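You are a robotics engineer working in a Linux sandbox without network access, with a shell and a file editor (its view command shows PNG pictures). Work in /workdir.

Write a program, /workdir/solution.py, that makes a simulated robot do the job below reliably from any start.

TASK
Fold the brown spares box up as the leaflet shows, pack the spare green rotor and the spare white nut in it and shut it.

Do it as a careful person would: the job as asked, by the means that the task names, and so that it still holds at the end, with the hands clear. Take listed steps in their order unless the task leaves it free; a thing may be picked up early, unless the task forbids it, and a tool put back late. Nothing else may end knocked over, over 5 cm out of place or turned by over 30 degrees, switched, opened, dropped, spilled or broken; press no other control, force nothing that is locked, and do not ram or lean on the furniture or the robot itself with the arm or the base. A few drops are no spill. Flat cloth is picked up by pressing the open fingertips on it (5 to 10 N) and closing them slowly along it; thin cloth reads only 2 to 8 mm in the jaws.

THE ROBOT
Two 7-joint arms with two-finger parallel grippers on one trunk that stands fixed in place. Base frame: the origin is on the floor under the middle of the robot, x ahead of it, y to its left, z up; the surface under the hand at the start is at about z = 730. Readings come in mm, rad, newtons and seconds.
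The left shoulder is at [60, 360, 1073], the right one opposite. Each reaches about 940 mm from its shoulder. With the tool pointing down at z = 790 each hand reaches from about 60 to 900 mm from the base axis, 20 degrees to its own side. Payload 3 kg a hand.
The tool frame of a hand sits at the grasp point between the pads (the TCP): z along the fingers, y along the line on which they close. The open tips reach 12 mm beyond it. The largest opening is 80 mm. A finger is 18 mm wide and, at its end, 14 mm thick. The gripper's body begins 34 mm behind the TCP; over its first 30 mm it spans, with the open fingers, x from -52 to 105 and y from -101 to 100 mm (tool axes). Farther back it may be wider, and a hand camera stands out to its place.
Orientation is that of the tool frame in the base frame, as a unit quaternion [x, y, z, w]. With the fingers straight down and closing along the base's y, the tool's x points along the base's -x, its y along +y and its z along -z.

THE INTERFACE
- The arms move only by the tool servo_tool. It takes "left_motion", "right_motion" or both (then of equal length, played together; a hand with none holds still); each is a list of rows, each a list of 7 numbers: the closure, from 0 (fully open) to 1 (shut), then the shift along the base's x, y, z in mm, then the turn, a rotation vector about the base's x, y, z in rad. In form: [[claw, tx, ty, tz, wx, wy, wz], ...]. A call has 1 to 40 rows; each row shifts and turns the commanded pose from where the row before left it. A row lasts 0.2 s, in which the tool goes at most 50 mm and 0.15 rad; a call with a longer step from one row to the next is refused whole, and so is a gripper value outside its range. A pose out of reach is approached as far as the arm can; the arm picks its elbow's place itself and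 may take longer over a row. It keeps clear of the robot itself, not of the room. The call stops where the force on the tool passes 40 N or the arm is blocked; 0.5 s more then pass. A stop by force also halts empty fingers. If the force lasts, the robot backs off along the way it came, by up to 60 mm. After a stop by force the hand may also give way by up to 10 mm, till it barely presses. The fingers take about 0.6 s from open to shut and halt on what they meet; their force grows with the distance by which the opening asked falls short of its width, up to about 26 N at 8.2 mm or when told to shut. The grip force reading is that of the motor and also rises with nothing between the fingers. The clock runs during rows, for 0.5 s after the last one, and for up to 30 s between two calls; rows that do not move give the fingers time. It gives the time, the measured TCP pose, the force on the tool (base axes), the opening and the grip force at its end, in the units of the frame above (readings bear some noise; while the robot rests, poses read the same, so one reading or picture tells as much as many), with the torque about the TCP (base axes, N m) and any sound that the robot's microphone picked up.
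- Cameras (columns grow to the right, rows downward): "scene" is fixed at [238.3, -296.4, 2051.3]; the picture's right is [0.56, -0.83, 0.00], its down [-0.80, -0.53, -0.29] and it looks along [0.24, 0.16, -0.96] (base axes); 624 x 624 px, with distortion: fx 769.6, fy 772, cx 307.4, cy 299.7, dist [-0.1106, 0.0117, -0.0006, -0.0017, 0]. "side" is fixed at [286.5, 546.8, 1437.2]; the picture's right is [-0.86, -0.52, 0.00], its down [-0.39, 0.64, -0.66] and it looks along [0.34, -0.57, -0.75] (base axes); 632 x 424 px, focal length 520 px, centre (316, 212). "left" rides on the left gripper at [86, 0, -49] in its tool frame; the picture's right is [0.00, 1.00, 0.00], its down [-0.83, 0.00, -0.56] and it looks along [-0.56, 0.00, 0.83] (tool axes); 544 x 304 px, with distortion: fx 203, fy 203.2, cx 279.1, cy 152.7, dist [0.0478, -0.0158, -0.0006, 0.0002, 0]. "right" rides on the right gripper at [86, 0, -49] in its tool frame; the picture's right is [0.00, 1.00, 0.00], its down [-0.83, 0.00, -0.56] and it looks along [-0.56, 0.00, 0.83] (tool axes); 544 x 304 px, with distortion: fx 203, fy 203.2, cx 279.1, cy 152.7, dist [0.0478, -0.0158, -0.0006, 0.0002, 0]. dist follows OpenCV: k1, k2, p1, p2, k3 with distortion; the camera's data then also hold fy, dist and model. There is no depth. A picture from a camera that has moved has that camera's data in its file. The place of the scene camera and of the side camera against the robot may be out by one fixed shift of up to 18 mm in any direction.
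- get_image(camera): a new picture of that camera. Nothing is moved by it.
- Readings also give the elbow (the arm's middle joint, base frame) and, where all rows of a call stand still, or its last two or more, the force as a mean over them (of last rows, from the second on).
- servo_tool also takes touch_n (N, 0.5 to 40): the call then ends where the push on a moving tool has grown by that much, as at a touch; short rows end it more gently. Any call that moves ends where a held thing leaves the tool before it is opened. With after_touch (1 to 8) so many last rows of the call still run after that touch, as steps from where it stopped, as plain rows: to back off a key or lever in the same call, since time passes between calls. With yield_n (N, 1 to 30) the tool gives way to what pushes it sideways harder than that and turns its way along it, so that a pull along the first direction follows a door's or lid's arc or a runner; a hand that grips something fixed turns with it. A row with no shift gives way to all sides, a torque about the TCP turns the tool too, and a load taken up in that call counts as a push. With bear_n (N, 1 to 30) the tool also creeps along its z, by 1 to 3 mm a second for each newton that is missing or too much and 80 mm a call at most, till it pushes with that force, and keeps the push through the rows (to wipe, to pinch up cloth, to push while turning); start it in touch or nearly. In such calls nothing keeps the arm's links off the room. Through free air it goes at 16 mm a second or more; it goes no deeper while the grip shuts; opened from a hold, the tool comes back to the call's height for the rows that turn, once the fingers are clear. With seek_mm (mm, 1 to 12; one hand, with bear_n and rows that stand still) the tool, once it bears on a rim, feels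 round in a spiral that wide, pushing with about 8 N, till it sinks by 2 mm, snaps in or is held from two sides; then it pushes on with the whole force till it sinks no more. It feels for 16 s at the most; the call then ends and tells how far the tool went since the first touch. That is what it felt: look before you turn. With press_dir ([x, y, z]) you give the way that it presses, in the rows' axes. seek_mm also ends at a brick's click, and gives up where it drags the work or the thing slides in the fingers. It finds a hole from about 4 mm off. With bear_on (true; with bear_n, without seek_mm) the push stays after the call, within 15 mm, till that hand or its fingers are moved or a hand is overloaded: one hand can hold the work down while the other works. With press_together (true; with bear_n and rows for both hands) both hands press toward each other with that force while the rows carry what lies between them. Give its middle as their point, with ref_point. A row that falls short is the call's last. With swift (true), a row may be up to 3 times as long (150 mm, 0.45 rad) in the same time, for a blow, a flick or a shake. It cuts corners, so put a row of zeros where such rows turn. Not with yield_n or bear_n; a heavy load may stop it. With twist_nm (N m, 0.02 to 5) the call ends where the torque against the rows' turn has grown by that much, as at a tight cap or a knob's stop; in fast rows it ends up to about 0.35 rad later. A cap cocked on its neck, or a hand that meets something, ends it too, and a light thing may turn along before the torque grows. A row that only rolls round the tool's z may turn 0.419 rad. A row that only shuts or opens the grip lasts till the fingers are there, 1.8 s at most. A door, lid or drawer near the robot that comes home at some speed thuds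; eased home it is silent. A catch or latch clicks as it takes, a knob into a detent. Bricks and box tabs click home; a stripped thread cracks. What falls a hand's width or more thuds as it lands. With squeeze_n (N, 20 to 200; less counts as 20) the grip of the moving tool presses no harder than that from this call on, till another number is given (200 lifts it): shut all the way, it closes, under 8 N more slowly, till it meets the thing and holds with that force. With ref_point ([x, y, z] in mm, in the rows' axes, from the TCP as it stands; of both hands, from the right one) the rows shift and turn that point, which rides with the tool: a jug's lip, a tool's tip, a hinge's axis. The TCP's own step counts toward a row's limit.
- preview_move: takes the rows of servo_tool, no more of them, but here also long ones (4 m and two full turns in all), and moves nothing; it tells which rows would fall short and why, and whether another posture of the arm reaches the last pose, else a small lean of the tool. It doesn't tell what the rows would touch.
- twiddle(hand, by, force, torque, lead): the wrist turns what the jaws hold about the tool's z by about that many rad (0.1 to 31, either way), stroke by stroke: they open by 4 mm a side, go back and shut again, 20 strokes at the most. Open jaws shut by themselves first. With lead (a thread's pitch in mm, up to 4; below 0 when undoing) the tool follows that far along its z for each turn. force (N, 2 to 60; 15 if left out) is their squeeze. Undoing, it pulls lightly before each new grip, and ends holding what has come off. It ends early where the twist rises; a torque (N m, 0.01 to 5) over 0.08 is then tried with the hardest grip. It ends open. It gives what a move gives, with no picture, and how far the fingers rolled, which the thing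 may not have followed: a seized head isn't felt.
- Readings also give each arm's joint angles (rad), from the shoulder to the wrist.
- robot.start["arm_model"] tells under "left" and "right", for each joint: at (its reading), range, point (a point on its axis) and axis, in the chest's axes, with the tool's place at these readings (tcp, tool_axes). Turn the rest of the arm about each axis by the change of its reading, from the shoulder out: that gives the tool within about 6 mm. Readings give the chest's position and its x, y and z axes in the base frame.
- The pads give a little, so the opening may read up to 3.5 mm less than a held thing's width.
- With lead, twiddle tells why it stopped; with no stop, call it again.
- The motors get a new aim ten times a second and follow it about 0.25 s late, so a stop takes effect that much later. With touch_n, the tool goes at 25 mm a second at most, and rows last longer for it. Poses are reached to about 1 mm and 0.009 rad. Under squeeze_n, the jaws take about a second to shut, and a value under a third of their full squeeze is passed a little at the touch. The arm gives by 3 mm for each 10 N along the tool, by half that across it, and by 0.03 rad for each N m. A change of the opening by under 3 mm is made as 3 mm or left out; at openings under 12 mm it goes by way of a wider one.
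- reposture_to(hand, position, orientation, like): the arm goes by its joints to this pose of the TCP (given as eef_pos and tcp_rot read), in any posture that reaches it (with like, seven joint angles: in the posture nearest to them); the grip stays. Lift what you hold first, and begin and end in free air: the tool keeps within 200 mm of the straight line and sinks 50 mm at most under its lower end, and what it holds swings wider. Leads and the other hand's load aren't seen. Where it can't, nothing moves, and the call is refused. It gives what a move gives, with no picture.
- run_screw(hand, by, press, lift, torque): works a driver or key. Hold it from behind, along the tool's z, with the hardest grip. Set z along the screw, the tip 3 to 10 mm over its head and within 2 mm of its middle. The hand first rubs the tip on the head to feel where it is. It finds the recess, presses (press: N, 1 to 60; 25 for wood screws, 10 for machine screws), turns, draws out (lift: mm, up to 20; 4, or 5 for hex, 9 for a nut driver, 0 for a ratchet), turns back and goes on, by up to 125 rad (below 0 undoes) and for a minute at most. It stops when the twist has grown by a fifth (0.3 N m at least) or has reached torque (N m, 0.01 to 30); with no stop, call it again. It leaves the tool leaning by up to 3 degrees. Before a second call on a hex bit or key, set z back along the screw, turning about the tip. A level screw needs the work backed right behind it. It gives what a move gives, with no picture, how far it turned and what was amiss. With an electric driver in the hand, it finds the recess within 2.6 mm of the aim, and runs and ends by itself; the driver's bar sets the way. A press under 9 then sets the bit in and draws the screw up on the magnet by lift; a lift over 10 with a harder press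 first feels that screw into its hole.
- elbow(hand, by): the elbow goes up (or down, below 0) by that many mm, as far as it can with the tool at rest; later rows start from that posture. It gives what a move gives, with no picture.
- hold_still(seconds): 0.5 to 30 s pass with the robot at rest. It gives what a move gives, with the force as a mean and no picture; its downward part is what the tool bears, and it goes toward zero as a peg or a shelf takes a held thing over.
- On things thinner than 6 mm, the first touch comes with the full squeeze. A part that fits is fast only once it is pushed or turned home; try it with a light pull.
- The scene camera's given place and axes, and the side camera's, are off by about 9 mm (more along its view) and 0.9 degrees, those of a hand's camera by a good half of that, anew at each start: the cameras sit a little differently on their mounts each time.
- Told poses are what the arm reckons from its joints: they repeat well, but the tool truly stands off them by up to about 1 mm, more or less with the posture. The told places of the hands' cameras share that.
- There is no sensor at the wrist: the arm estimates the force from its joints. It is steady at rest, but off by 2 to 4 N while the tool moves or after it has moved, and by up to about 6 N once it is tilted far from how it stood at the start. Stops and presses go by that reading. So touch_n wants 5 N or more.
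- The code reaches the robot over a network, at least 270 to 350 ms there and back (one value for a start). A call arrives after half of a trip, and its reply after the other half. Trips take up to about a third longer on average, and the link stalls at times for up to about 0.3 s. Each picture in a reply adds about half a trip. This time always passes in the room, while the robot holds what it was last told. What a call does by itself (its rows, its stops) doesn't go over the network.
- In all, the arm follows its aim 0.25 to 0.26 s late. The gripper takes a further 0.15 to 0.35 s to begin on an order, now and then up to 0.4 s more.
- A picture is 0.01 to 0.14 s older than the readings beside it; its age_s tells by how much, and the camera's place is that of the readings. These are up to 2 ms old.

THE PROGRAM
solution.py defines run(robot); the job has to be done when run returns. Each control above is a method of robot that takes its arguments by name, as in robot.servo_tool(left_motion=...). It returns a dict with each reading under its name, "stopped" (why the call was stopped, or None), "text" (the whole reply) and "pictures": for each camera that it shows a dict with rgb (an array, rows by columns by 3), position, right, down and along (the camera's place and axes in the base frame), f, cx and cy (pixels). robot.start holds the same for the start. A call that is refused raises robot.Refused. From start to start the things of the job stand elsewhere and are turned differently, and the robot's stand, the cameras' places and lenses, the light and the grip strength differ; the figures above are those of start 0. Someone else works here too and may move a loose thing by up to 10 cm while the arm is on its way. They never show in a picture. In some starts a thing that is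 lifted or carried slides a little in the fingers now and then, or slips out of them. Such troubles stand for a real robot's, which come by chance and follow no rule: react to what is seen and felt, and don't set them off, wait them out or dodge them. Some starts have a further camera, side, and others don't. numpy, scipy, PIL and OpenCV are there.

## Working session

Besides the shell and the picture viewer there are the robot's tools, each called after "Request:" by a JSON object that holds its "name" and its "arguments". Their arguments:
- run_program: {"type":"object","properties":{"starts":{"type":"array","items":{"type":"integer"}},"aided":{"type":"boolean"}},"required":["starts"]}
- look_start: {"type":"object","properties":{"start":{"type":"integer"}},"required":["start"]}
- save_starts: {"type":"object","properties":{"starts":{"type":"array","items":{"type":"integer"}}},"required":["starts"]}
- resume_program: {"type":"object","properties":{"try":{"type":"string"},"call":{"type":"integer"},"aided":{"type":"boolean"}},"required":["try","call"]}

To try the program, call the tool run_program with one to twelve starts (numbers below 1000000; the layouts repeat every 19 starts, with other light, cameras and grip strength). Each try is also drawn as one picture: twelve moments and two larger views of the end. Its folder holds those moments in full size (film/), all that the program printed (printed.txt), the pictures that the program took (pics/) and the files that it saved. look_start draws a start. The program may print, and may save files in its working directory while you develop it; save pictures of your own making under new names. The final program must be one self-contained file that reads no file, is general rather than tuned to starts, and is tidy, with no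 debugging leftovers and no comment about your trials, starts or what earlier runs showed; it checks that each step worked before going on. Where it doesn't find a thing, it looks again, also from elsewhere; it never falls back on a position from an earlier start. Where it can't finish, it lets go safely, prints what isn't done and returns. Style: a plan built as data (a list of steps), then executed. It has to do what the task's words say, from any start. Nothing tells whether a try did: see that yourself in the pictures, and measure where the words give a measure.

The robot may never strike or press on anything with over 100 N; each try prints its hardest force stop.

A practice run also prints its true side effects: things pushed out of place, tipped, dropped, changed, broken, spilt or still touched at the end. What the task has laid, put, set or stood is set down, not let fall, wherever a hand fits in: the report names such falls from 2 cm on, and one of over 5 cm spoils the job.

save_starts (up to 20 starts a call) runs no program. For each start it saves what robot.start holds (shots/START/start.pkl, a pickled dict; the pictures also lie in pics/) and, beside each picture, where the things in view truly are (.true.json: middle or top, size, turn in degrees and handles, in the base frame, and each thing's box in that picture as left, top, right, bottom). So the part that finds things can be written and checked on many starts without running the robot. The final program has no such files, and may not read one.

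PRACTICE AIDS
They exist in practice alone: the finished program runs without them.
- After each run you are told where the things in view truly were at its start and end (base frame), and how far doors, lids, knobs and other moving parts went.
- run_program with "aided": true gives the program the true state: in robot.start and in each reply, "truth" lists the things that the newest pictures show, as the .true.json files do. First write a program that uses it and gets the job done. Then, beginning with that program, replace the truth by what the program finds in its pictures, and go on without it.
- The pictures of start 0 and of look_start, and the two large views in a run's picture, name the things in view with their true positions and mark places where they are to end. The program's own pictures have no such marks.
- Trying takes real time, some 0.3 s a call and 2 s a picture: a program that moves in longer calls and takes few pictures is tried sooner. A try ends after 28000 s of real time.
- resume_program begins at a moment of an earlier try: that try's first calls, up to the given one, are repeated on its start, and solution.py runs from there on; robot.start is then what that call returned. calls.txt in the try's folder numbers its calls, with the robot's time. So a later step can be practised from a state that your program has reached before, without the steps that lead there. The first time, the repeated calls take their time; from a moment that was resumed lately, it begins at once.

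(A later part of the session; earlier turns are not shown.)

View /workdir/my/v.png

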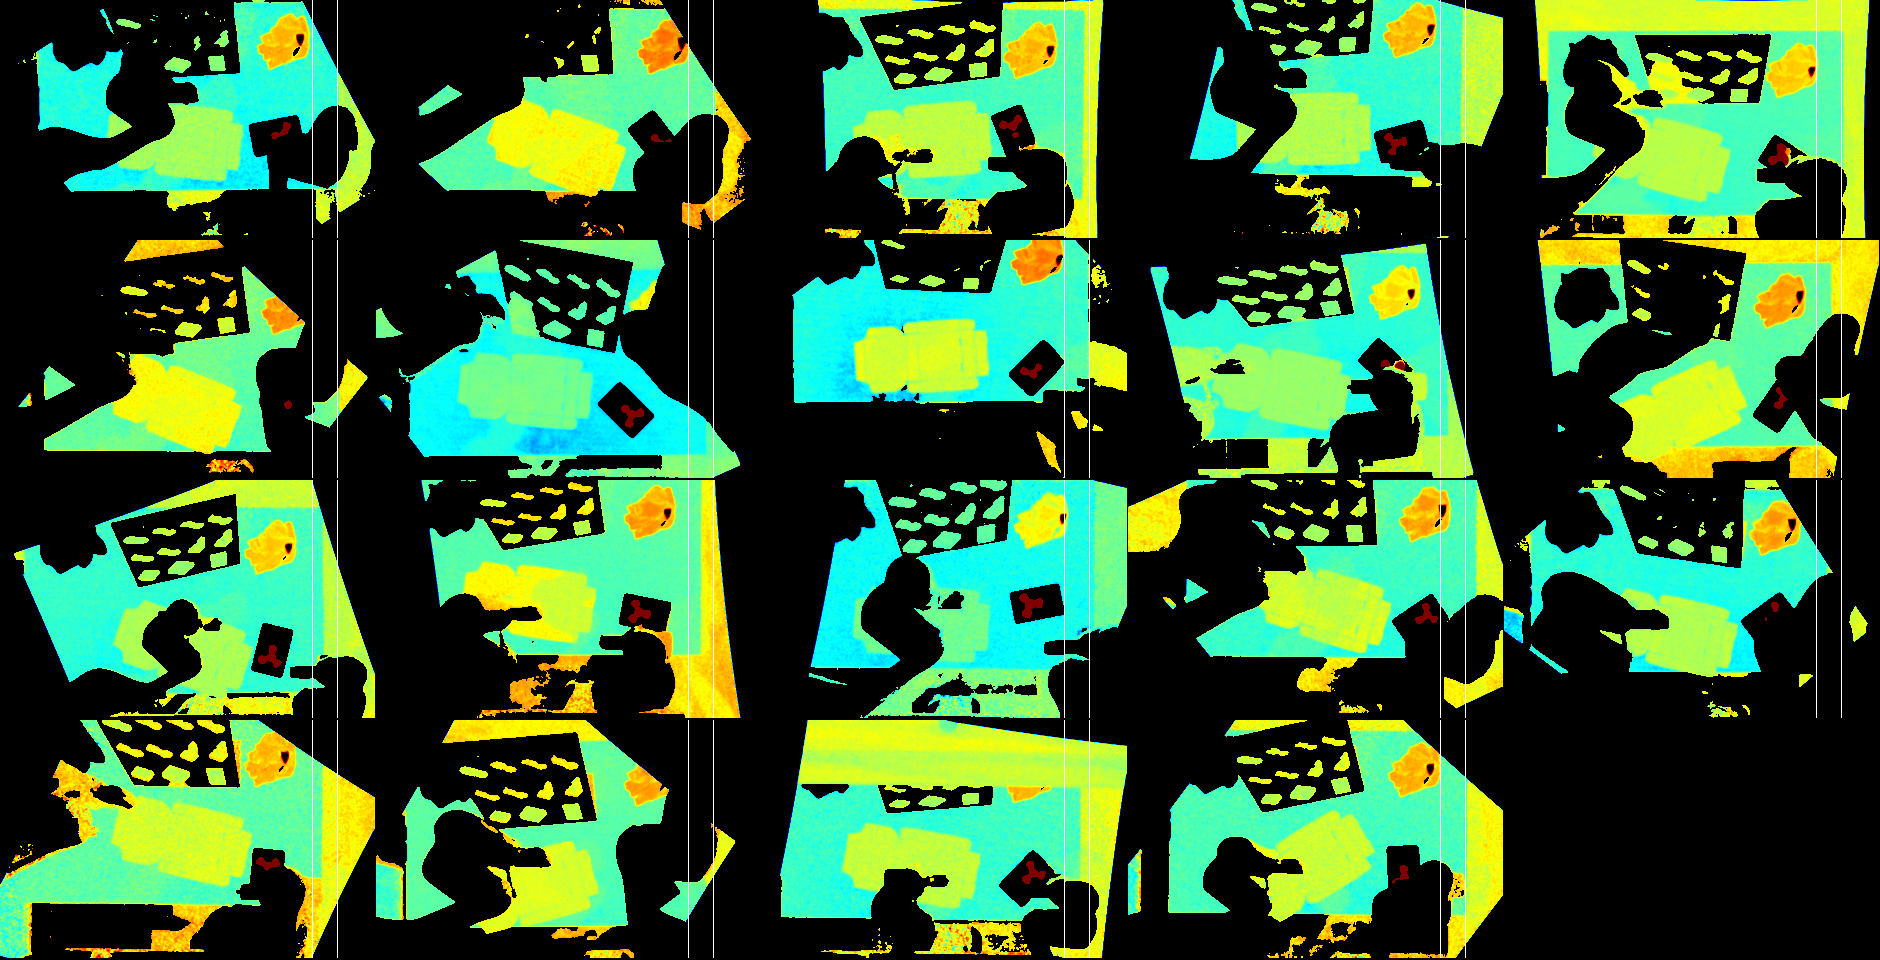

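```bash
cd /workdir; ls; ls my runs | head -150; cat lib.py
```

```text
__pycache__
card.py
kin.py
lib.py
my
pics
prim.py
runs
shots
solution.py
start0
my:
C
L
a.png
b.png
cal.py
chain.py
close_v1.py
close_v2.py
ds.py
gap.py
lay.py
leaf0.png
leaf1.png
leaf2.png
leaf3.png
leaf4.png
leaf5.png
leaf6.png
leaf7.png
leaf8.png
leafs.png
ortho.py
ortho2.py
ortho3.py
sc0.png
sc1.png
scenes0.png
scenes1.png
scenes2.png
stiff.py
tab.py
v.png

runs:
002_start0
003_start0
004_start0
005_start0
006_start0
007_start0
008_start0
009_start0
010_start0
011_start0
012_start0
013_start0
014_start0
015_start0
016_start0
017_start0
018_start7
019_start0
020_start0
021_start0
022_start0
023_start0
024_start0
025_start0
026_start0
027_start0
028_start0
029_start0
030_start0
031_start0
032_start0
033_start0
034_start0
035_start0
036_start0
037_start0
038_start0
039_start0
040_start0
041_start0
042_start1
042_start12
042_start3
043_start0
044_start0
045_start0
046_start0
047_start0
048_start0
049_start0
050_start0
051_start0
052_start0
053_start0
054_start0
055_start0
056_start0
057_start0
058_start0
059_start0
060_start0
061_start0
062_start0
063_start0
064_start0
065_start0
066_start0
067_start0
068_start0
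import numpy as np, pickle, cv2, json
from scipy.spatial.transform import Rotation as Ro, Slerp
from PIL import Image
from kin import hand_gap,hand_pts,Arm,arm_gap
import card
np.set_printoptions(precision=1,suppress=True,linewidth=200)
rad=np.radians
def sind(a): return np.sin(np.radians(a))
def cosd(a): return np.cos(np.radians(a))
def unit(v):
    v=np.array(v,float); return v/np.linalg.norm(v)
def frame(z,y=None,x=None):
    z=unit(z)
    if y is not None:
        y=np.array(y,float); y=unit(y-z*(y@z)); return Ro.from_matrix(np.c_[np.cross(y,z),y,z])
    x=np.array(x,float); x=unit(x-z*(x@z)); return Ro.from_matrix(np.c_[x,np.cross(z,x),z])
def project(pic,P):
    P=np.atleast_2d(P)-pic['position']
    z=P@pic['along']; x=P@pic['right']/z; y=P@pic['down']/z
    d=pic.get('dist')
    if d is not None:
        k1,k2,p1,p2,k3=d; r2=x*x+y*y; k=1+k1*r2+k2*r2*r2+k3*r2**3
        x,y=x*k+2*p1*x*y+p2*(r2+2*x*x), y*k+p1*(r2+2*y*y)+2*p2*x*y
    return np.c_[pic['cx']+pic['f']*x,pic['cy']+pic.get('fy',pic['f'])*y]
HANDS=('left','right')
SHORT={'left side':'LS','right side':'RS','left front ear':'LF','right front ear':'RF','left back ear':'LB','right back ear':'RB','front wall':'FW','wall top':'WT','inner wall':'IW','back wall':'BW','lid':'LID','left lid wing':'LW','right lid wing':'RW','lid flap':'FL'}
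def I(v): return ','.join(str(int(round(x))) for x in v)
class Stop(Exception): pass
def log(*a):
    with open('log.txt','a') as f: print(*a,file=f)
class Rig:
    def __init__(s,robot):
        s.robot=robot; s.r=robot.start; s.truth={}; s.n=0; s.fresh={}; s.strict=True; s.both=False; s.told={}; s.w=110
        s.cmd={h:s.meas(h) for h in HANDS}
        s.g={h:float(np.clip(round(1-s.r[h+'_gripper_width']/80,2),0,1)) for h in HANDS}
        s.arms={h:Arm(pickle.load(open('/workdir/shots/0/start.pkl','rb')),h) for h in HANDS}
        s.take(s.r); s.c=np.zeros(3); s.Rb=Ro.identity()
    def take(s,r):
        s.fresh={}
        for t in r.get('truth') or []:
            n=t['name'].replace('brown spares box ',''); n=SHORT.get(n,n); s.truth[n]=t; s.fresh[n]=t
    def boxtruth(s,z0=730.):
        b=s.truth['brown spares box']; s.c=np.array([*b['centre'][:2],z0]); yaw=[b['yaw']]
        for n,o in (('LS',90),('RS',-90),('FW',180),('BW',0)):
            if n in s.fresh:
                a=s.fresh[n]['axis']; yaw.append((np.degrees(np.arctan2(a[1],a[0]))-o+180)%360-180)
        s.Rb=Ro.from_euler('z',np.mean(yaw),degrees=True)
    def meas(s,h): return np.array(s.r[h+'_eef_pos'],float), Ro.from_quat(s.r[h+'_tcp_rot'])
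    def W(s,p,R=None):
        q=s.c+s.Rb.apply(np.array(p,float))
        return q if R is None else (q,s.Rb*R)
    def B(s,p): return s.Rb.inv().apply(np.array(p,float)-s.c)
    def pic(s,cam,name=None):
        r=s.robot.get_image(camera=cam); s.take(r)
        p=r['pictures'][cam]
        if name: pickle.dump(p,open(name+'.pkl','wb')); Image.fromarray(p['rgb']).save(name+'.png')
        return p
    def news(s,n):
        a=s.fresh[n]['now']
        if abs(a-s.told.get(n,0))>=1: s.told[n]=a; return True
    def angles(s):
        b=s.fresh.get('brown spares box')
        return ' '.join(f"{n}={s.fresh[n]['now']:.0f}" for n in SHORT.values() if n in s.fresh and s.news(n))+(f" box={I(s.B(b['centre']))} y{b['yaw']:.0f}"+(f" t{b['tilt']}" if b['tilt'] else '') if b else '')
    def ang(s): return {n:s.truth[n]['now'] for n in SHORT.values() if n in s.truth}
    def near(s):
        b=s.truth.get('brown spares box'); o=''
        g,n=arm_gap(s.arms,{h:s.r[h+'_joint angles'] for h in HANDS})
        if g<25: o=f' {n}{g:.0f}'
        for h in HANDS:
            if abs(s.r[h+'_elbow'][1])>420: o+=f" elbow{s.r[h+'_elbow'][1]:.0f}"
        if not b: return o
        c=np.array([*b['centre'][:2],730.]); Rb=Ro.from_euler('z',b['yaw'],degrees=True).inv()
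        for h in HANDS:
            p,R=s.meas(h); d=card.clearance(s.ang(),Rb.apply(p-c),(Rb*R).as_matrix(),s.r[h+'_gripper_width'],2)
            o+=''.join(f" {h[0].upper()}:{k}{v:.0f}" for k,v in d.items() if not k.startswith('tip'))
        return o
    def state(s,hs=HANDS):
        o=''
        for h in hs:
            m=s.meas(h); o+=f" {h[0].upper()} {I(s.B(m[0]))} e {I(s.Rb.inv().apply(m[0]-s.cmd[h][0]))} F {I(s.Rb.inv().apply(s.r[h+'_force']))}"+(f" w{s.r[h+'_gripper_width']:.1f} f{s.r[h+'_finger_force']:.0f}" if 0.3<s.r[h+'_gripper_width']<79 else '')
        return o
    def play(s,paths,step=40,turn=0.12,tag='',quiet=False,**kw):
        """paths: hand -> list of (pos,R,g) in the base frame; equal length"""
        n=len(next(iter(paths.values()))); rows={h:[] for h in paths}; cur={h:s.cmd[h] for h in paths}; ends={h:[] for h in paths}
        for i in range(n):
            k=1
            for h in paths:
                p,R,g=paths[h][i]; d=p-cur[h][0]; w=(R*cur[h][1].inv()).as_rotvec()
                k=max(k,int(np.ceil(np.linalg.norm(d)/step-1e-6)),int(np.ceil(np.linalg.norm(w)/turn-1e-6)))
            for h in paths:
                p,R,g=paths[h][i]; d=p-cur[h][0]; w=(R*cur[h][1].inv()).as_rotvec()
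                if g is not None: s.g[h]=g
                for j in range(k):
                    rows[h].append([float(s.g[h]),*map(float,d/k),*map(float,w/k)]); ends[h].append((cur[h][0]+d*(j+1)/k,Ro.from_rotvec(w*(j+1)/k)*cur[h][1]))
                cur[h]=(p,R)
        N=len(next(iter(rows.values())))
        for a in range(N):
            S=[(*(ends[h][a] if h in paths else s.cmd[h]),80*(1-(rows[h][a][0] if h in paths else s.g[h]))) for h in HANDS]
            if np.linalg.norm(S[0][0]-S[1][0])<300:
                gap=hand_gap(*[(p,R.as_matrix(),w) for p,R,w in S])
                if gap<2: raise Stop(f'hands meet {gap:.0f} at {s.B(S[0][0])} {s.B(S[1][0])}')
        for a in range(0,N,40):
            r=s.robot.servo_tool(**{h+'_motion':rows[h][a:a+40] for h in paths},**kw); s.r=r; s.take(r); s.n+=1
            for h in paths: s.cmd[h]=ends[h][min(N,a+40)-1]
            with open('data.pkl','ab') as f: pickle.dump(({k:v for k,v in r.items() if k not in('pictures','text')},{h:(s.cmd[h][0],s.cmd[h][1].as_quat()) for h in HANDS},tag),f)
            extra=[l for l in r['text'].split('\n') if not l.startswith(('t:','left_','right_','chest ','left joints allow','stops so far','hardest press','right joints allow'))]
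            if not quiet or extra or r['stopped']: log(f"[{r['t']:.0f}] {tag}",s.state(HANDS if s.both else list(paths)),*[x[:s.w] for x in extra],'|',s.angles(),s.near())
            bad=False
            if 'out of reach' in r['text'] and s.strict: raise Stop(r['text'][-400:])
            if r['stopped'] and ('limit' in r['stopped'] or 'measured one' in r['text']):
                for h in HANDS: s.cmd[h]=s.meas(h)
            for h in paths:
                m=s.meas(h)
                if r['stopped'] or 'bear_n' in kw or np.linalg.norm(m[0]-s.cmd[h][0])>20 or (m[1]*s.cmd[h][1].inv()).magnitude()>0.1: s.cmd[h]=m; bad=True
            if bad and 'bear_n' not in kw: break
        return r
    def go(s,h,*pts,**kw):
        """pts in box frame: (p,R,g)"""
        return s.play({h:[(*s.W(p,R),g) for p,R,g in pts]},**kw)
    def go2(s,L,Rr,**kw):
        return s.play({'left':[(*s.W(p,R),g) for p,R,g in L],'right':[(*s.W(p,R),g) for p,R,g in Rr]},**kw)
    def here(s,h): return s.B(s.cmd[h][0]), s.Rb.inv()*s.cmd[h][1]
    def rel(s,h,d,g=None,**kw):
        p,R=s.here(h); return s.go(h,(p+np.array(d,float),R,g),**kw)

D=[0,0,-1]
Q=dict(quiet=True)
def tool(yaw=0,fwd=0,side=0):
    """yaw 0: camera toward the robot; fwd: tips lean away from the robot; side: tips lean to +v"""
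    return Ro.from_euler('x',side,degrees=True)*Ro.from_euler('y',-fwd,degrees=True)*Ro.from_euler('z',yaw,degrees=True)*frame(D,x=[-1,0,0])
def at(p,R,pt=(0,0,11.7),g=1):
    """pose that puts the tool-frame point pt at p"""
    return (np.array(p,float)-R.apply(pt),R,g)
def hold(G,h,u,v,R,g=0,depth=11,z=3,pt=(0,0,11.7),via=70):
    sh=G.B([60,360 if h=='left' else -360,730]); d=np.array([u,v,0])-sh; d[2]=0; d=unit(d)
    G.go(h,at([u,v,z+via],R,pt,g),at([u,v,z+8],R,pt,g),**Q)
    return G.go(h,at([u,v,z],R,pt,g),at(np.array([u,v,z-depth])-0.3*depth*d,R,pt,g),step=5,tag='hold')
def settle(G,h,pose,**kw):
    """go, then cancel the measured height error"""
    G.go(h,pose,**{**kw,'quiet':True}); p,R,g=pose
    e=G.B(G.meas(h)[0])-p
    return np.array([0,0,-e[2]])
def ysign(R,d): return np.sign(R.apply([0,1,0])@np.array(d,float))
def xsign(R,d): return np.sign(R.apply([1,0,0])@np.array(d,float))
```

```bash
cd /workdir; cat prim.py; cat card.py
```

```text
from lib import *
OWN={'left':-90,'right':90}
SG={'left':1,'right':-1}
def own(h,lean=0): return tool(OWN[h],0,-SG[h]*lean)
def park(G,h):
    p,R=G.here(h)
    G.go(h,([p[0],p[1],max(p[2],110)],R,None),**Q)
    G.play({h:[(np.array([420,SG[h]*430,950.]),own(h),None)]},**Q)
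def refresh(G):
    G.pic('scene'); G.boxtruth()
def drag(G,x,y,yaw=0,gain=1.0,step=10,depth=7):
    spots={'left':np.array([0,230,3.]),'right':np.array([0,-40,3.])}; Rn=Ro.from_euler('z',yaw,degrees=True)
    def P(h,dz,k=0):
        a=G.W(spots[h]); b=np.array([x,y,730.])+Rn.apply(spots[h])
        return at(a+(b-a)*k+[0,0,dz],own(h))
    G.play({h:[P(h,80),P(h,8)] for h in HANDS},**Q)
    G.play({h:[P(h,-depth)] for h in HANDS},step=5,tag='press')
    G.play({h:[P(h,-depth,gain)] for h in HANDS},step=step,tag='drag')
    G.play({h:[P(h,60,gain)] for h in HANDS},**Q); G.boxtruth(); log('  box at',G.c,G.Rb.as_rotvec(degrees=True)[2])
def heel(G,h,H,o,L,R,dl=7,gap=0.7,top=30,path=None):
    H=np.array(H,float); o=np.array([*o,0.]); pt=(0,14*ysign(R,-o),11.7)
    def P(s,z): return at(np.r_[H,z]+o*s,R,pt,1)
    G.go(h,P(L-22,70),P(L-22,8),**Q)
    G.go(h,P(L-22,0.5),step=3,**Q)
    zc=G.B(G.meas(h)[0])[2]-11.7
    G.go(h,P(L-22,9),P(L+5,9),P(L+5,zc-3+gap+1.5),step=10,**Q)
    z=zc-3+gap+1.5
    for j in range(3):
        e=G.B(G.meas(h)[0])[2]-11.7-(zc-3+gap)
        if abs(e)<0.25: break
        z-=e; G.go(h,P(L+5,z),step=4,**Q)
    r=G.go(h,P(L-1,z),P(L-dl,z+0.5),step=3,tag=f'press zc{zc:.1f} e{e:.1f}')
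    edge=(G.B(G.meas(h)[0])-P(0,0)[0])@o; log(f'  edge {edge:.1f}')
    way=path or [(L*cosd(a)-L-5.5,L*sind(a)+0.5) for a in np.linspace(0,top,6)]
    G.go(h,*[P(edge+a,z+b) for a,b in way],step=10,tag='arc')
    G.go(h,P(L+6,way[-1][1]),P(L+6,8),P(L+6,z+1.3),step=12,tag='off')
    return edge,z
def sweep(G,h,H,o,L,R,name,stops,eng=7,face='y'):
    H=np.array(H,float); o=np.array([*o,0.]); r=L-eng
    pt=(0,14*ysign(R,-o),11.7) if face=='y' else (9*xsign(R,-o),0,11.7)
    def P(s,z): return at(np.r_[H,z]+o*s,R,pt,1)
    def A(a):
        if a<=85: return P(L*cosd(a)+1.5*sind(a)-3,max(4,1.5+L*sind(a)-eng))
        return P(r*cosd(a)-1.0*sind(a),1.5+r*sind(a)-1.5*cosd(a)-2*max(0,-cosd(a)))
    a0=G.truth[name]['now']; p,_=G.here(h)
    G.go(h,(p*[1,1,0]+[0,0,max(p[2],L*sind(a0)+20)],R,1),P(L*cosd(a0)+10,L*sind(a0)+10),P(L*cosd(a0)+10,max(4,1.5+L*sind(a0)-eng)),**Q)
    for a1 in stops:
        G.go(h,*[A(a) for a in np.linspace(a0,a1,int(abs(a1-a0)/8)+2)[1:]],step=10,tag=f'{a1}'); a0=a1
    G.go(h,*[A(a) for a in np.arange(a0,88,-12)],P(22,L-3),P(22,80),step=12,tag='free')



def ear(G,h,su,sv,name,r=36,zt=9,w=58):
    o=np.array([su,0,0.]); e=np.array([0,sv,0.]); g=1-w/80
    def A(a,back=0,z=zt):
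        d=cosd(a)*e-sind(a)*o; n=-sind(a)*e-cosd(a)*o
        return at(o*96.5+e*86+(r-w/2)*d-n*(1.5+9+back)+[0,0,z],frame(D,x=-n),g=g)
    def S(u,d,w,z=zt): return at(o*u+e*(86+9-d)+[0,0,z],own(h),g=1-w/80)
    p,R=G.here(h)
    G.go(h,(p*[1,1,0]+[0,0,max(p[2],90)],R,g),A(0,22,90),A(0,22),A(0,12),**Q)
    G.go(h,*[A(a) for a in np.linspace(0,90,15)],step=12,tag=f'{name}90')
    G.go(h,S(90,30,w),step=8,tag='slide')
    G.go(h,S(90,30,30),tag='half')
    G.go(h,S(96,30,30),S(96,30,0),S(96,30,0),S(96,30,0),S(96,30,0),squeeze_n=20,tag='pinch')
    G.go(h,S(96,30,30),S(90,30,w),S(90,30,w),S(90,30,w),S(90,-8,w),S(90,-8,w,80),step=15,tag='free')

def chain(fw,wt,iw,d,off=1.5):
    """(v,z) of the point d along the inner wall, on its outer face"""
    p=np.array([-89,1.5]); t=0
    for a,L in ((fw,48),(wt,7),(iw,d)):
        t+=a; p=p+L*np.array([-cosd(t),sind(t)])
    return p+off*np.array([-sind(t),-cosd(t)])

def ear2(G,h,su,sv,name,end=-72,z=36):
    R=own(h)
    def S(u,v,z=z): return at([su*u,sv*v,z],R)
    p,_=G.here(h)
    G.go(h,(p*[1,1,0]+[0,0,max(p[2],100)],R,1),S(142,128,90),S(142,128),**Q)
    G.go(h,S(115,130),S(95,130),S(78,124),S(64,113),S(55,99),step=12,tag=name+' a')
    G.go(h,S(52,-end+9),step=8,tag=name)
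    G.go(h,S(55,99),S(60,125),S(60,135,90),step=15,tag='free')

def restore(G):
    """after a resume: take the commanded poses from the earlier try's record"""
    import glob
    t=G.r['t']; best=None
    for f in sorted(glob.glob('/workdir/runs/*/data.pkl'),reverse=True):
        with open(f,'rb') as fh:
            while True:
                try: r,c,tag=pickle.load(fh)
                except EOFError: break
                if abs(r['t']-t)<1.0 and all(np.linalg.norm(np.array(r[h+'_eef_pos'])-G.r[h+'_eef_pos'])<0.6 for h in HANDS): best=c; break
        if best: break
    if best:
        for h in HANDS: G.cmd[h]=(best[h][0],Ro.from_quat(best[h][1]))
    else: log('no record')
    for h in HANDS:
        if np.linalg.norm(G.r[h+'_force'])<7: G.cmd[h]=G.meas(h)

def nose(R,d):
    """tool-frame point at the middle of the shut tip's lower edge that leads along d"""
    a=R.inv().apply(d)
    return (9*np.sign(a[0]),0,11.7) if abs(a[0])>abs(a[1]) else (0,14*np.sign(a[1]),11.7)
def flip(G,h,H,o,L,R,name,stops,top=62,pre=5.5,eng=7,dig=2,R2=None):
    """lift a flat panel by its edge and sweep it over"""
    H=np.array(H,float); o=np.array([*o,0.]); pt=nose(R,-o); gap=0.7
    def P(s,z): return at(np.r_[H,z]+o*s,R,pt,1)
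    p,_=G.here(h)
    G.go(h,(p*[1,1,0]+[0,0,max(p[2],90)],G.here(h)[1],1),P(L-22,80),P(L-22,8),**Q)
    G.go(h,P(L-22,0.5),step=3,**Q)
    zc=G.B(G.meas(h)[0])[2]-11.7
    z=zc-3+gap+1.5
    G.go(h,P(L-22,9),P(L+6,9),P(L+6,z),step=10,**Q)
    for j in range(3):
        e=G.B(G.meas(h)[0])[2]-11.7-(zc-3+gap)
        if abs(e)<0.25: break
        z-=e; G.go(h,P(L+6,z),step=4,**Q)
    G.go(h,P(L-1,z),P(L-7,z+0.5),step=3,tag=f'{name} press zc{zc:.1f} e{e:.1f}')
    edge=(G.B(G.meas(h)[0])-P(0,0)[0])@o; d=edge-L; log(f'  edge {d:+.1f}')
    G.go(h,*[P(d+(L-pre)*cosd(a),z+(L-pre/3)*sind(a)) for a in np.linspace(0,top,9)],step=10,tag='arc')
    a0=0.575*top-7; r=L-eng
    def A(a):
        if a<=85: return P(d+L*cosd(a)+1.5*sind(a)-3,1.5+L*sind(a)-eng)
        return P(d+r*cosd(a)-1.0*sind(a),1.5+r*sind(a)-1.5*cosd(a)-dig*max(0,-cosd(a)))
    off=P(d+L+8,L*sind(top))
    far=P(d+L+25,L*sind(top))
    if R2 is not None: R=R2; pt=nose(R,-o)
    G.go(h,off,far,P(d+L+25,L*sind(top)),P(d+L+8,1.5+L*sind(a0)-eng),step=15,tag='off')
    for a1 in stops:
        G.go(h,*[A(a) for a in np.linspace(a0,a1,int(abs(a1-a0)/10)+2)],step=10,tag=f'{a1}'); a0=a1
    G.go(h,*[A(a) for a in np.arange(a0,88,-15)],P(d+15,L-3),P(d+15,80),step=14,tag='free')
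def lift(G,h,z=100):
    p,R=G.here(h); G.go(h,([p[0],p[1],max(p[2],z)],R,None),**Q)
def lidpt(b,l,d=168.6,off=1.5):
    return np.array([89+48*cosd(b)+d*cosd(b+l)+off*sind(b+l),1.5+48*sind(b)+d*sind(b+l)-off*cosd(b+l)])
def lid_up(G,h='left'):
    R=tool(0); pt=nose(R,[0,-1,0]); gap=0.7
    def P(v,z): return at([0,v,z],R,pt,1)
    lift(G,h); G.go(h,P(335,90),P(335,8),**Q)
    z=2.0; G.go(h,P(330,z),step=5,**Q)
    for j in range(3):
        e=G.B(G.meas(h)[0])[2]-11.7-gap
        if abs(e)<0.25: break
        z-=e; G.go(h,P(330,z),step=4,**Q)
    G.go(h,P(310,z),P(302,z+.5),step=4,tag='lid press')
    r=216.6+1.5-6
    for a0,a1 in ((0,15),(15,35),(35,60)):
        G.go(h,*[P(89+r*cosd(a),z+r*sind(a)) for a in np.linspace(a0,a1,6)],step=14,tag=f'arc{a1}')
    G.go(h,P(240,170),P(320,130),P(330,100),step=25,tag='off')
def ear3(G,h,su,name,z=34,start=0):
    R=own(h)
    def S(u,v,z=z): return at([su*u,v,z],R)
    p,_=G.here(h); way=[(115,130),(95,130),(78,124),(64,113),(55,99),(52,73),(58,55),(68,50)]
    first=[(142,128),(64,128)][start]
    G.go(h,(p*[1,1,0]+[0,0,max(p[2],110)],R,1),S(*first,100),S(*first),**Q)
    G.go(h,*[S(*w) for w in way[3*start:]],step=12,tag=name+' a')
    G.go(h,S(77,50),step=5,tag=name)
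    G.go(h,S(68,50),S(58,55),S(52,73),S(55,99),S(55,108),S(55,110,100),step=15,tag='free')
def onlid(b,l,d,off=1.5,u=30):
    lean=np.interp(b+l,[115,150],[40,18]); R=own('left',lean); n=np.array([0,sind(b+l),-cosd(b+l)])
    return at([u,*lidpt(b,l,d,off+9*abs(R.apply([1,0,0])@n))],R)
def lead(G,rest=0):
    h='left'
    def A(b,l,lam,g=1,up=0):
        v,z=lidpt(b,l,168.6,0); return at([0,v,z],tool(0,0,lam),(0,0,26+up),g)
    G.go(h,A(0,rest,0,.6,50),A(0,rest,0,.6),**Q)
    G.go(h,*[A(0,rest,0)]*4,squeeze_n=20,tag='grip')
    way=[(0,rest,0),(10,18,15),(30,20,30),(50,20,40),(66,20,45)]
    G.go(h,*[A(*w) for w0,w1 in zip(way,way[1:]) for w in np.linspace(w0,w1,5)[1:]],step=14,tag='lead')
    G.go(h,*[A(*w) for w in np.linspace(way[-1],(26,15,30),8)[1:]],step=18,tag='back')
    G.go(h,*[A(26,15,30,.3)]*4,A(26,15,30,.3,60),step=15,tag='off')
import numpy as np
from kin import rodr
ZH=1.5
def mir(P): return [(-u,v) for u,v in P]
_side=[(96.5,-86),(145,-86),(145,86),(96.5,86)]
_fe=[(99.5,-86),(99.5,-146.5),(132,-146.5),(143,-127),(143,-86)]
_be=[(99.5,86),(143,86),(143,141.5),(99.5,141.5)]
_wing=[(92,143),(108,151),(124,168),(133,188),(133,283),(92,298)]
# name: parent, hinge point, outward direction, outline
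PANELS={'base':(None,(0,0),(1,0),[(-96.5,-89),(96.5,-89),(96.5,89),(-96.5,89)]),
 'RS':('base',(96.5,0),(1,0),_side),'LS':('base',(-96.5,0),(-1,0),mir(_side)),
 'RF':('RS',(120,-86),(0,-1),_fe),'LF':('LS',(-120,-86),(0,-1),mir(_fe)),
 'RB':('RS',(120,86),(0,1),_be),'LB':('LS',(-120,86),(0,1),mir(_be)),
 'FW':('base',(0,-89),(0,-1),[(-97.5,-89),(-97.5,-137),(97.5,-137),(97.5,-89)]),
 'WT':('FW',(0,-137),(0,-1),[(-96,-137),(-96,-144),(96,-144),(96,-137)]),
 'IW':('WT',(0,-144),(0,-1),[(-94,-144),(-94,-191),(94,-191),(94,-144)]),
 'BW':('base',(0,89),(0,1),[(-97,89),(97,89),(97,137),(-97,137)]),
 'LID':('BW',(0,137),(0,1),[(-92,137),(92,137),(92,305.6),(-92,305.6)]),
 'RW':('LID',(92,220),(1,0),_wing),'LW':('LID',(-92,220),(-1,0),mir(_wing)),
 'FL':('LID',(0,305.6),(0,1),[(-88,305.6),(88,305.6),(76,346),(-76,346)])}
def frames(ang):
    T={}
    for n,(par,H,o,_) in PANELS.items():
        if par is None: T[n]=(np.eye(3),np.zeros(3)); continue
        R0,t0=T[par]; H=np.array([*H,ZH]); R=rodr(np.array([o[1],-o[0],0.]),np.radians(ang.get(n,0)))
        T[n]=(R0@R,t0+R0@(H-R@H))
    return T
def _fill(P,d=5):
    import cv2
    P=np.array(P,float); out=[]
    for a,b in zip(P,np.roll(P,-1,0)): out+=list(np.linspace(a,b,int(np.linalg.norm(b-a)/2.5)+2))
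    lo,hi=P.min(0),P.max(0)
    out+=[(u,v) for u in np.arange(lo[0],hi[0],d) for v in np.arange(lo[1],hi[1],d) if cv2.pointPolygonTest(P.astype('f4'),(u,v),False)>0]
    return np.c_[np.array(out),np.full(len(out),ZH)]
PTS={n:_fill(p[3]) for n,p in PANELS.items()}
def cloud(ang):
    T=frames(ang); return {n:PTS[n]@T[n][0].T+T[n][1] for n in PANELS}
def clearance(ang,p,R,w,lim=3):
    from kin import hand_boxes,sdf
    B=hand_boxes(w); names=['tip','tip','fing','fing','body','body','cube','cam','wrist']; out={}
    for n,P in cloud(ang).items():
        Q=(P-p)@R; Q=Q[np.abs(Q).max(1)<170]
        if not len(Q): continue
        for b,k in zip(B,names):
            if k=='tip' and n=='base': continue
            d=sdf(Q,[b]).min()-1.5
            if d<lim: out[k+'-'+n]=min(d,out.get(k+'-'+n,9))
    return out
```

```bash
cd /workdir; cat kin.py; cat my/ds.py; cat my/L; cat my/C; for r in 030 043 048 052 053; do echo "=== $r"; ls runs/${r}_start0 | head -20 | tr '\n' ' '; echo; done
```

```text
import numpy as np, pickle
from scipy.spatial.transform import Rotation as Ro
def rodr(a,t):
    K=np.array([[0,-a[2],a[1]],[a[2],0,-a[0]],[-a[1],a[0],0]])
    return np.eye(3)+np.sin(t)*K+(1-np.cos(t))*K@K
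class Arm:
    def __init__(s,start,h):
        m=start['arm_model'][h]; c=np.array(start['chest position'])
        s.q0=np.array(m['at']); s.lim=np.array(m['range']); s.P=np.array(m['point'])+c
        s.A=np.array(m['axis']); s.A/=np.linalg.norm(s.A,axis=1)[:,None]
        s.tcp=np.array(m['tcp'])+c; s.R0=Ro.from_matrix(np.array(m['tool_axes']).T).as_matrix()
    def fk(s,q):
        R=np.eye(3); t=np.zeros(3); P=[];A=[]
        for i in range(7):
            P.append(R@s.P[i]+t); A.append(R@s.A[i])
            Ri=rodr(s.A[i],q[i]-s.q0[i]); t=t+R@(s.P[i]-Ri@s.P[i]); R=R@Ri
        return R@s.tcp+t,R@s.R0,np.array(P),np.array(A)
    def jac(s,p,P,A): return np.r_[np.cross(A,p-P).T,A.T]
    def ik(s,p,R,q,n=60,qpref=None):
        q=np.array(q,float); W=np.r_[1,1,1,300,300,300.]
        for it in range(n):
            pc,Rc,P,A=s.fk(q)
            e=np.r_[p-pc,Ro.from_matrix(R@Rc.T).as_rotvec()]*W
            J=s.jac(pc,P,A)*W[:,None]
            mid=s.lim.mean(1); half=(s.lim[:,1]-s.lim[:,0])/2
            room=half-np.abs(q-mid)
            g=-np.sign(q-mid)*np.maximum(0,0.35-room)*0.6
            if qpref is not None: g=g+0.05*(qpref-q)*np.array([0,0,1,0,0,0,0])
            Ji=J.T@np.linalg.inv(J@J.T+25*np.eye(6))
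            dq=Ji@e+(np.eye(7)-Ji@J)@g
            m=np.abs(dq).max()
            if m>0.3: dq*=0.3/m
            q=np.clip(q+dq,s.lim[:,0],s.lim[:,1])
            if np.linalg.norm(e)<0.3 and m<3e-3: break
        return q,np.linalg.norm(e)

def hand_boxes(w=0.):
    """(lo,hi) boxes in the tool frame"""
    g=w/2
    B=[((-9,g,-8),(9,g+14,11.7)),((-9,-g-14,-8),(9,-g,11.7)),
       ((-10.5,g,-34),(10.5,g+26,-8)),((-10.5,-g-26,-34),(10.5,-g,-8)),
       ((-22,-101,-50),(22,100,-34)),((-32,-103,-112),(32,101,-50)),
       ((-52,-22,-93),(-29,22,-49)),((30,-22,-70),(105,22,-38)),
       ((-40,-40,-160),(40,40,-100))]
    return [(np.array(a,float),np.array(b,float)) for a,b in B]
def box_pts(lo,hi,d=12):
    ax=[np.linspace(lo[i],hi[i],max(2,int((hi[i]-lo[i])/d)+2)) for i in range(3)]
    P=np.stack(np.meshgrid(*ax,indexing='ij'),-1).reshape(-1,3)
    return P[((np.abs(P-lo)<1e-6)|(np.abs(P-hi)<1e-6)).sum(1)>=1]
_c={}
def hand_pts(w):
    k=round(w)
    if k not in _c: _c[k]=np.vstack([box_pts(*b) for b in hand_boxes(w)])
    return _c[k]
def sdf(P,boxes):
    out=np.full(len(P),1e9)
    for lo,hi in boxes:
        q=np.maximum(lo-P,P-hi); out=np.minimum(out,np.linalg.norm(np.maximum(q,0),axis=1)+np.minimum(q.max(1),0))
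    return out
def hand_gap(a,b):
    (p,R,w),(p2,R2,w2)=a,b
    d1=sdf((hand_pts(w)@R.T+p-p2)@R2,hand_boxes(w2)).min()
    d2=sdf((hand_pts(w2)@R2.T+p2-p)@R,hand_boxes(w)).min()
    return min(d1,d2)
def segd(a,b,c,d):
    t=np.linspace(0,1,25)[:,None]; P=a+(b-a)*t
    u=d-c; k=np.clip((P-c)@u/max(u@u,1e-9),0,1)[:,None]
    return np.linalg.norm(P-c-u*k,axis=1).min()

def capsules(arm,q,h):
    p,R,P,A=arm.fk(np.array(q,float))
    def meet(i,j):
        t=np.linalg.lstsq(np.c_[A[i],-A[j]],P[j]-P[i],rcond=None)[0]; return P[i]+A[i]*t[0]
    S=meet(0,1); W=meet(4,5); E=P[3]+A[3]*((W-P[3])@A[3]); z=R[:,2]
    f=A[4]*np.sign(A[4]@(W-E)); J=P[6]+A[6]*((W-P[6])@A[6])
    side=np.cross(-z,J-W); side/=np.linalg.norm(side); side*=(1 if h=='right' else -1)
    return {'upper':(S,E,65),'fore':(E,W-f*230,62),'fork':(W-f*200+side*45,W+side*88,36),'knob':(W+side*60,W+side*88,44),'l6':(W,J,50),'l7':(J-z*36,J+z*110,47)}
def seg2(a,b,c,d):
    return segd(a,b,c,d)
def arm_gap(arms,qs):
    L=capsules(arms['left'],qs['left'],'left'); Rr=capsules(arms['right'],qs['right'],'right')
    return min((segd(a,b,c,d)-r-s,k+'/'+m) for k,(a,b,r) in L.items() for m,(c,d,s) in Rr.items())
import sys; sys.path.insert(0,'/workdir')
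import json,glob,pickle,numpy as np,cv2
from lib import project
def start(n): return pickle.load(open(f'/workdir/shots/{n}/start.pkl','rb'))
def truth(n):
    T={}
    for f in glob.glob(f'/workdir/shots/{n}/pics/*.true.json'):
        for t in json.load(open(f))['things']: T[t['name']]=t
    return T
def ortho(pic,x0=150,x1=1100,y0=-750,y1=750,s=2.,z=730):
    xs=np.arange(x1,x0,-s); ys=np.arange(y1,y0,-s); X,Y=np.meshgrid(xs,ys,indexing='ij')
    P=np.c_[X.ravel(),Y.ravel(),np.full(X.size,z)]
    q=project(pic,P).reshape(*X.shape,2).astype('f4')
    d=(P-pic['position']); c=(d@pic['along'])/np.linalg.norm(d,axis=1); q[(c<0.5).reshape(X.shape)]=-10
    return cv2.remap(pic['rgb'],q[...,0],q[...,1],cv2.INTER_LINEAR),X,Y
#!/bin/bash
d=$(ls -d /workdir/runs/* | tail -${N:-1} | head -1); echo $d; cut -c1-${C:-220} $d/log.txt | tail -${1:-200}
#!/bin/bash
# call number of the last call that ended at or before time $1 in try $2
d=$(ls -d /workdir/runs/${2:-*}* | tail -1); awk -v t=$1 '$2<=t+0.6{l=$0} END{print l}' $d/calls.txt
=== 030
calls.txt data.pkl film film.png log.txt pics printed.txt solution.py 
=== 043
calls.txt data.pkl film film.png log.txt pics printed.txt solution.py 
=== 048
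calls.txt data.pkl film film.png log.txt pics printed.txt solution.py 
=== 052
calls.txt data.pkl film film.png log.txt pics printed.txt solution.py 
=== 053
a.pkl a.png calls.txt data.pkl film film.png log.txt pics printed.txt solution.py 
```

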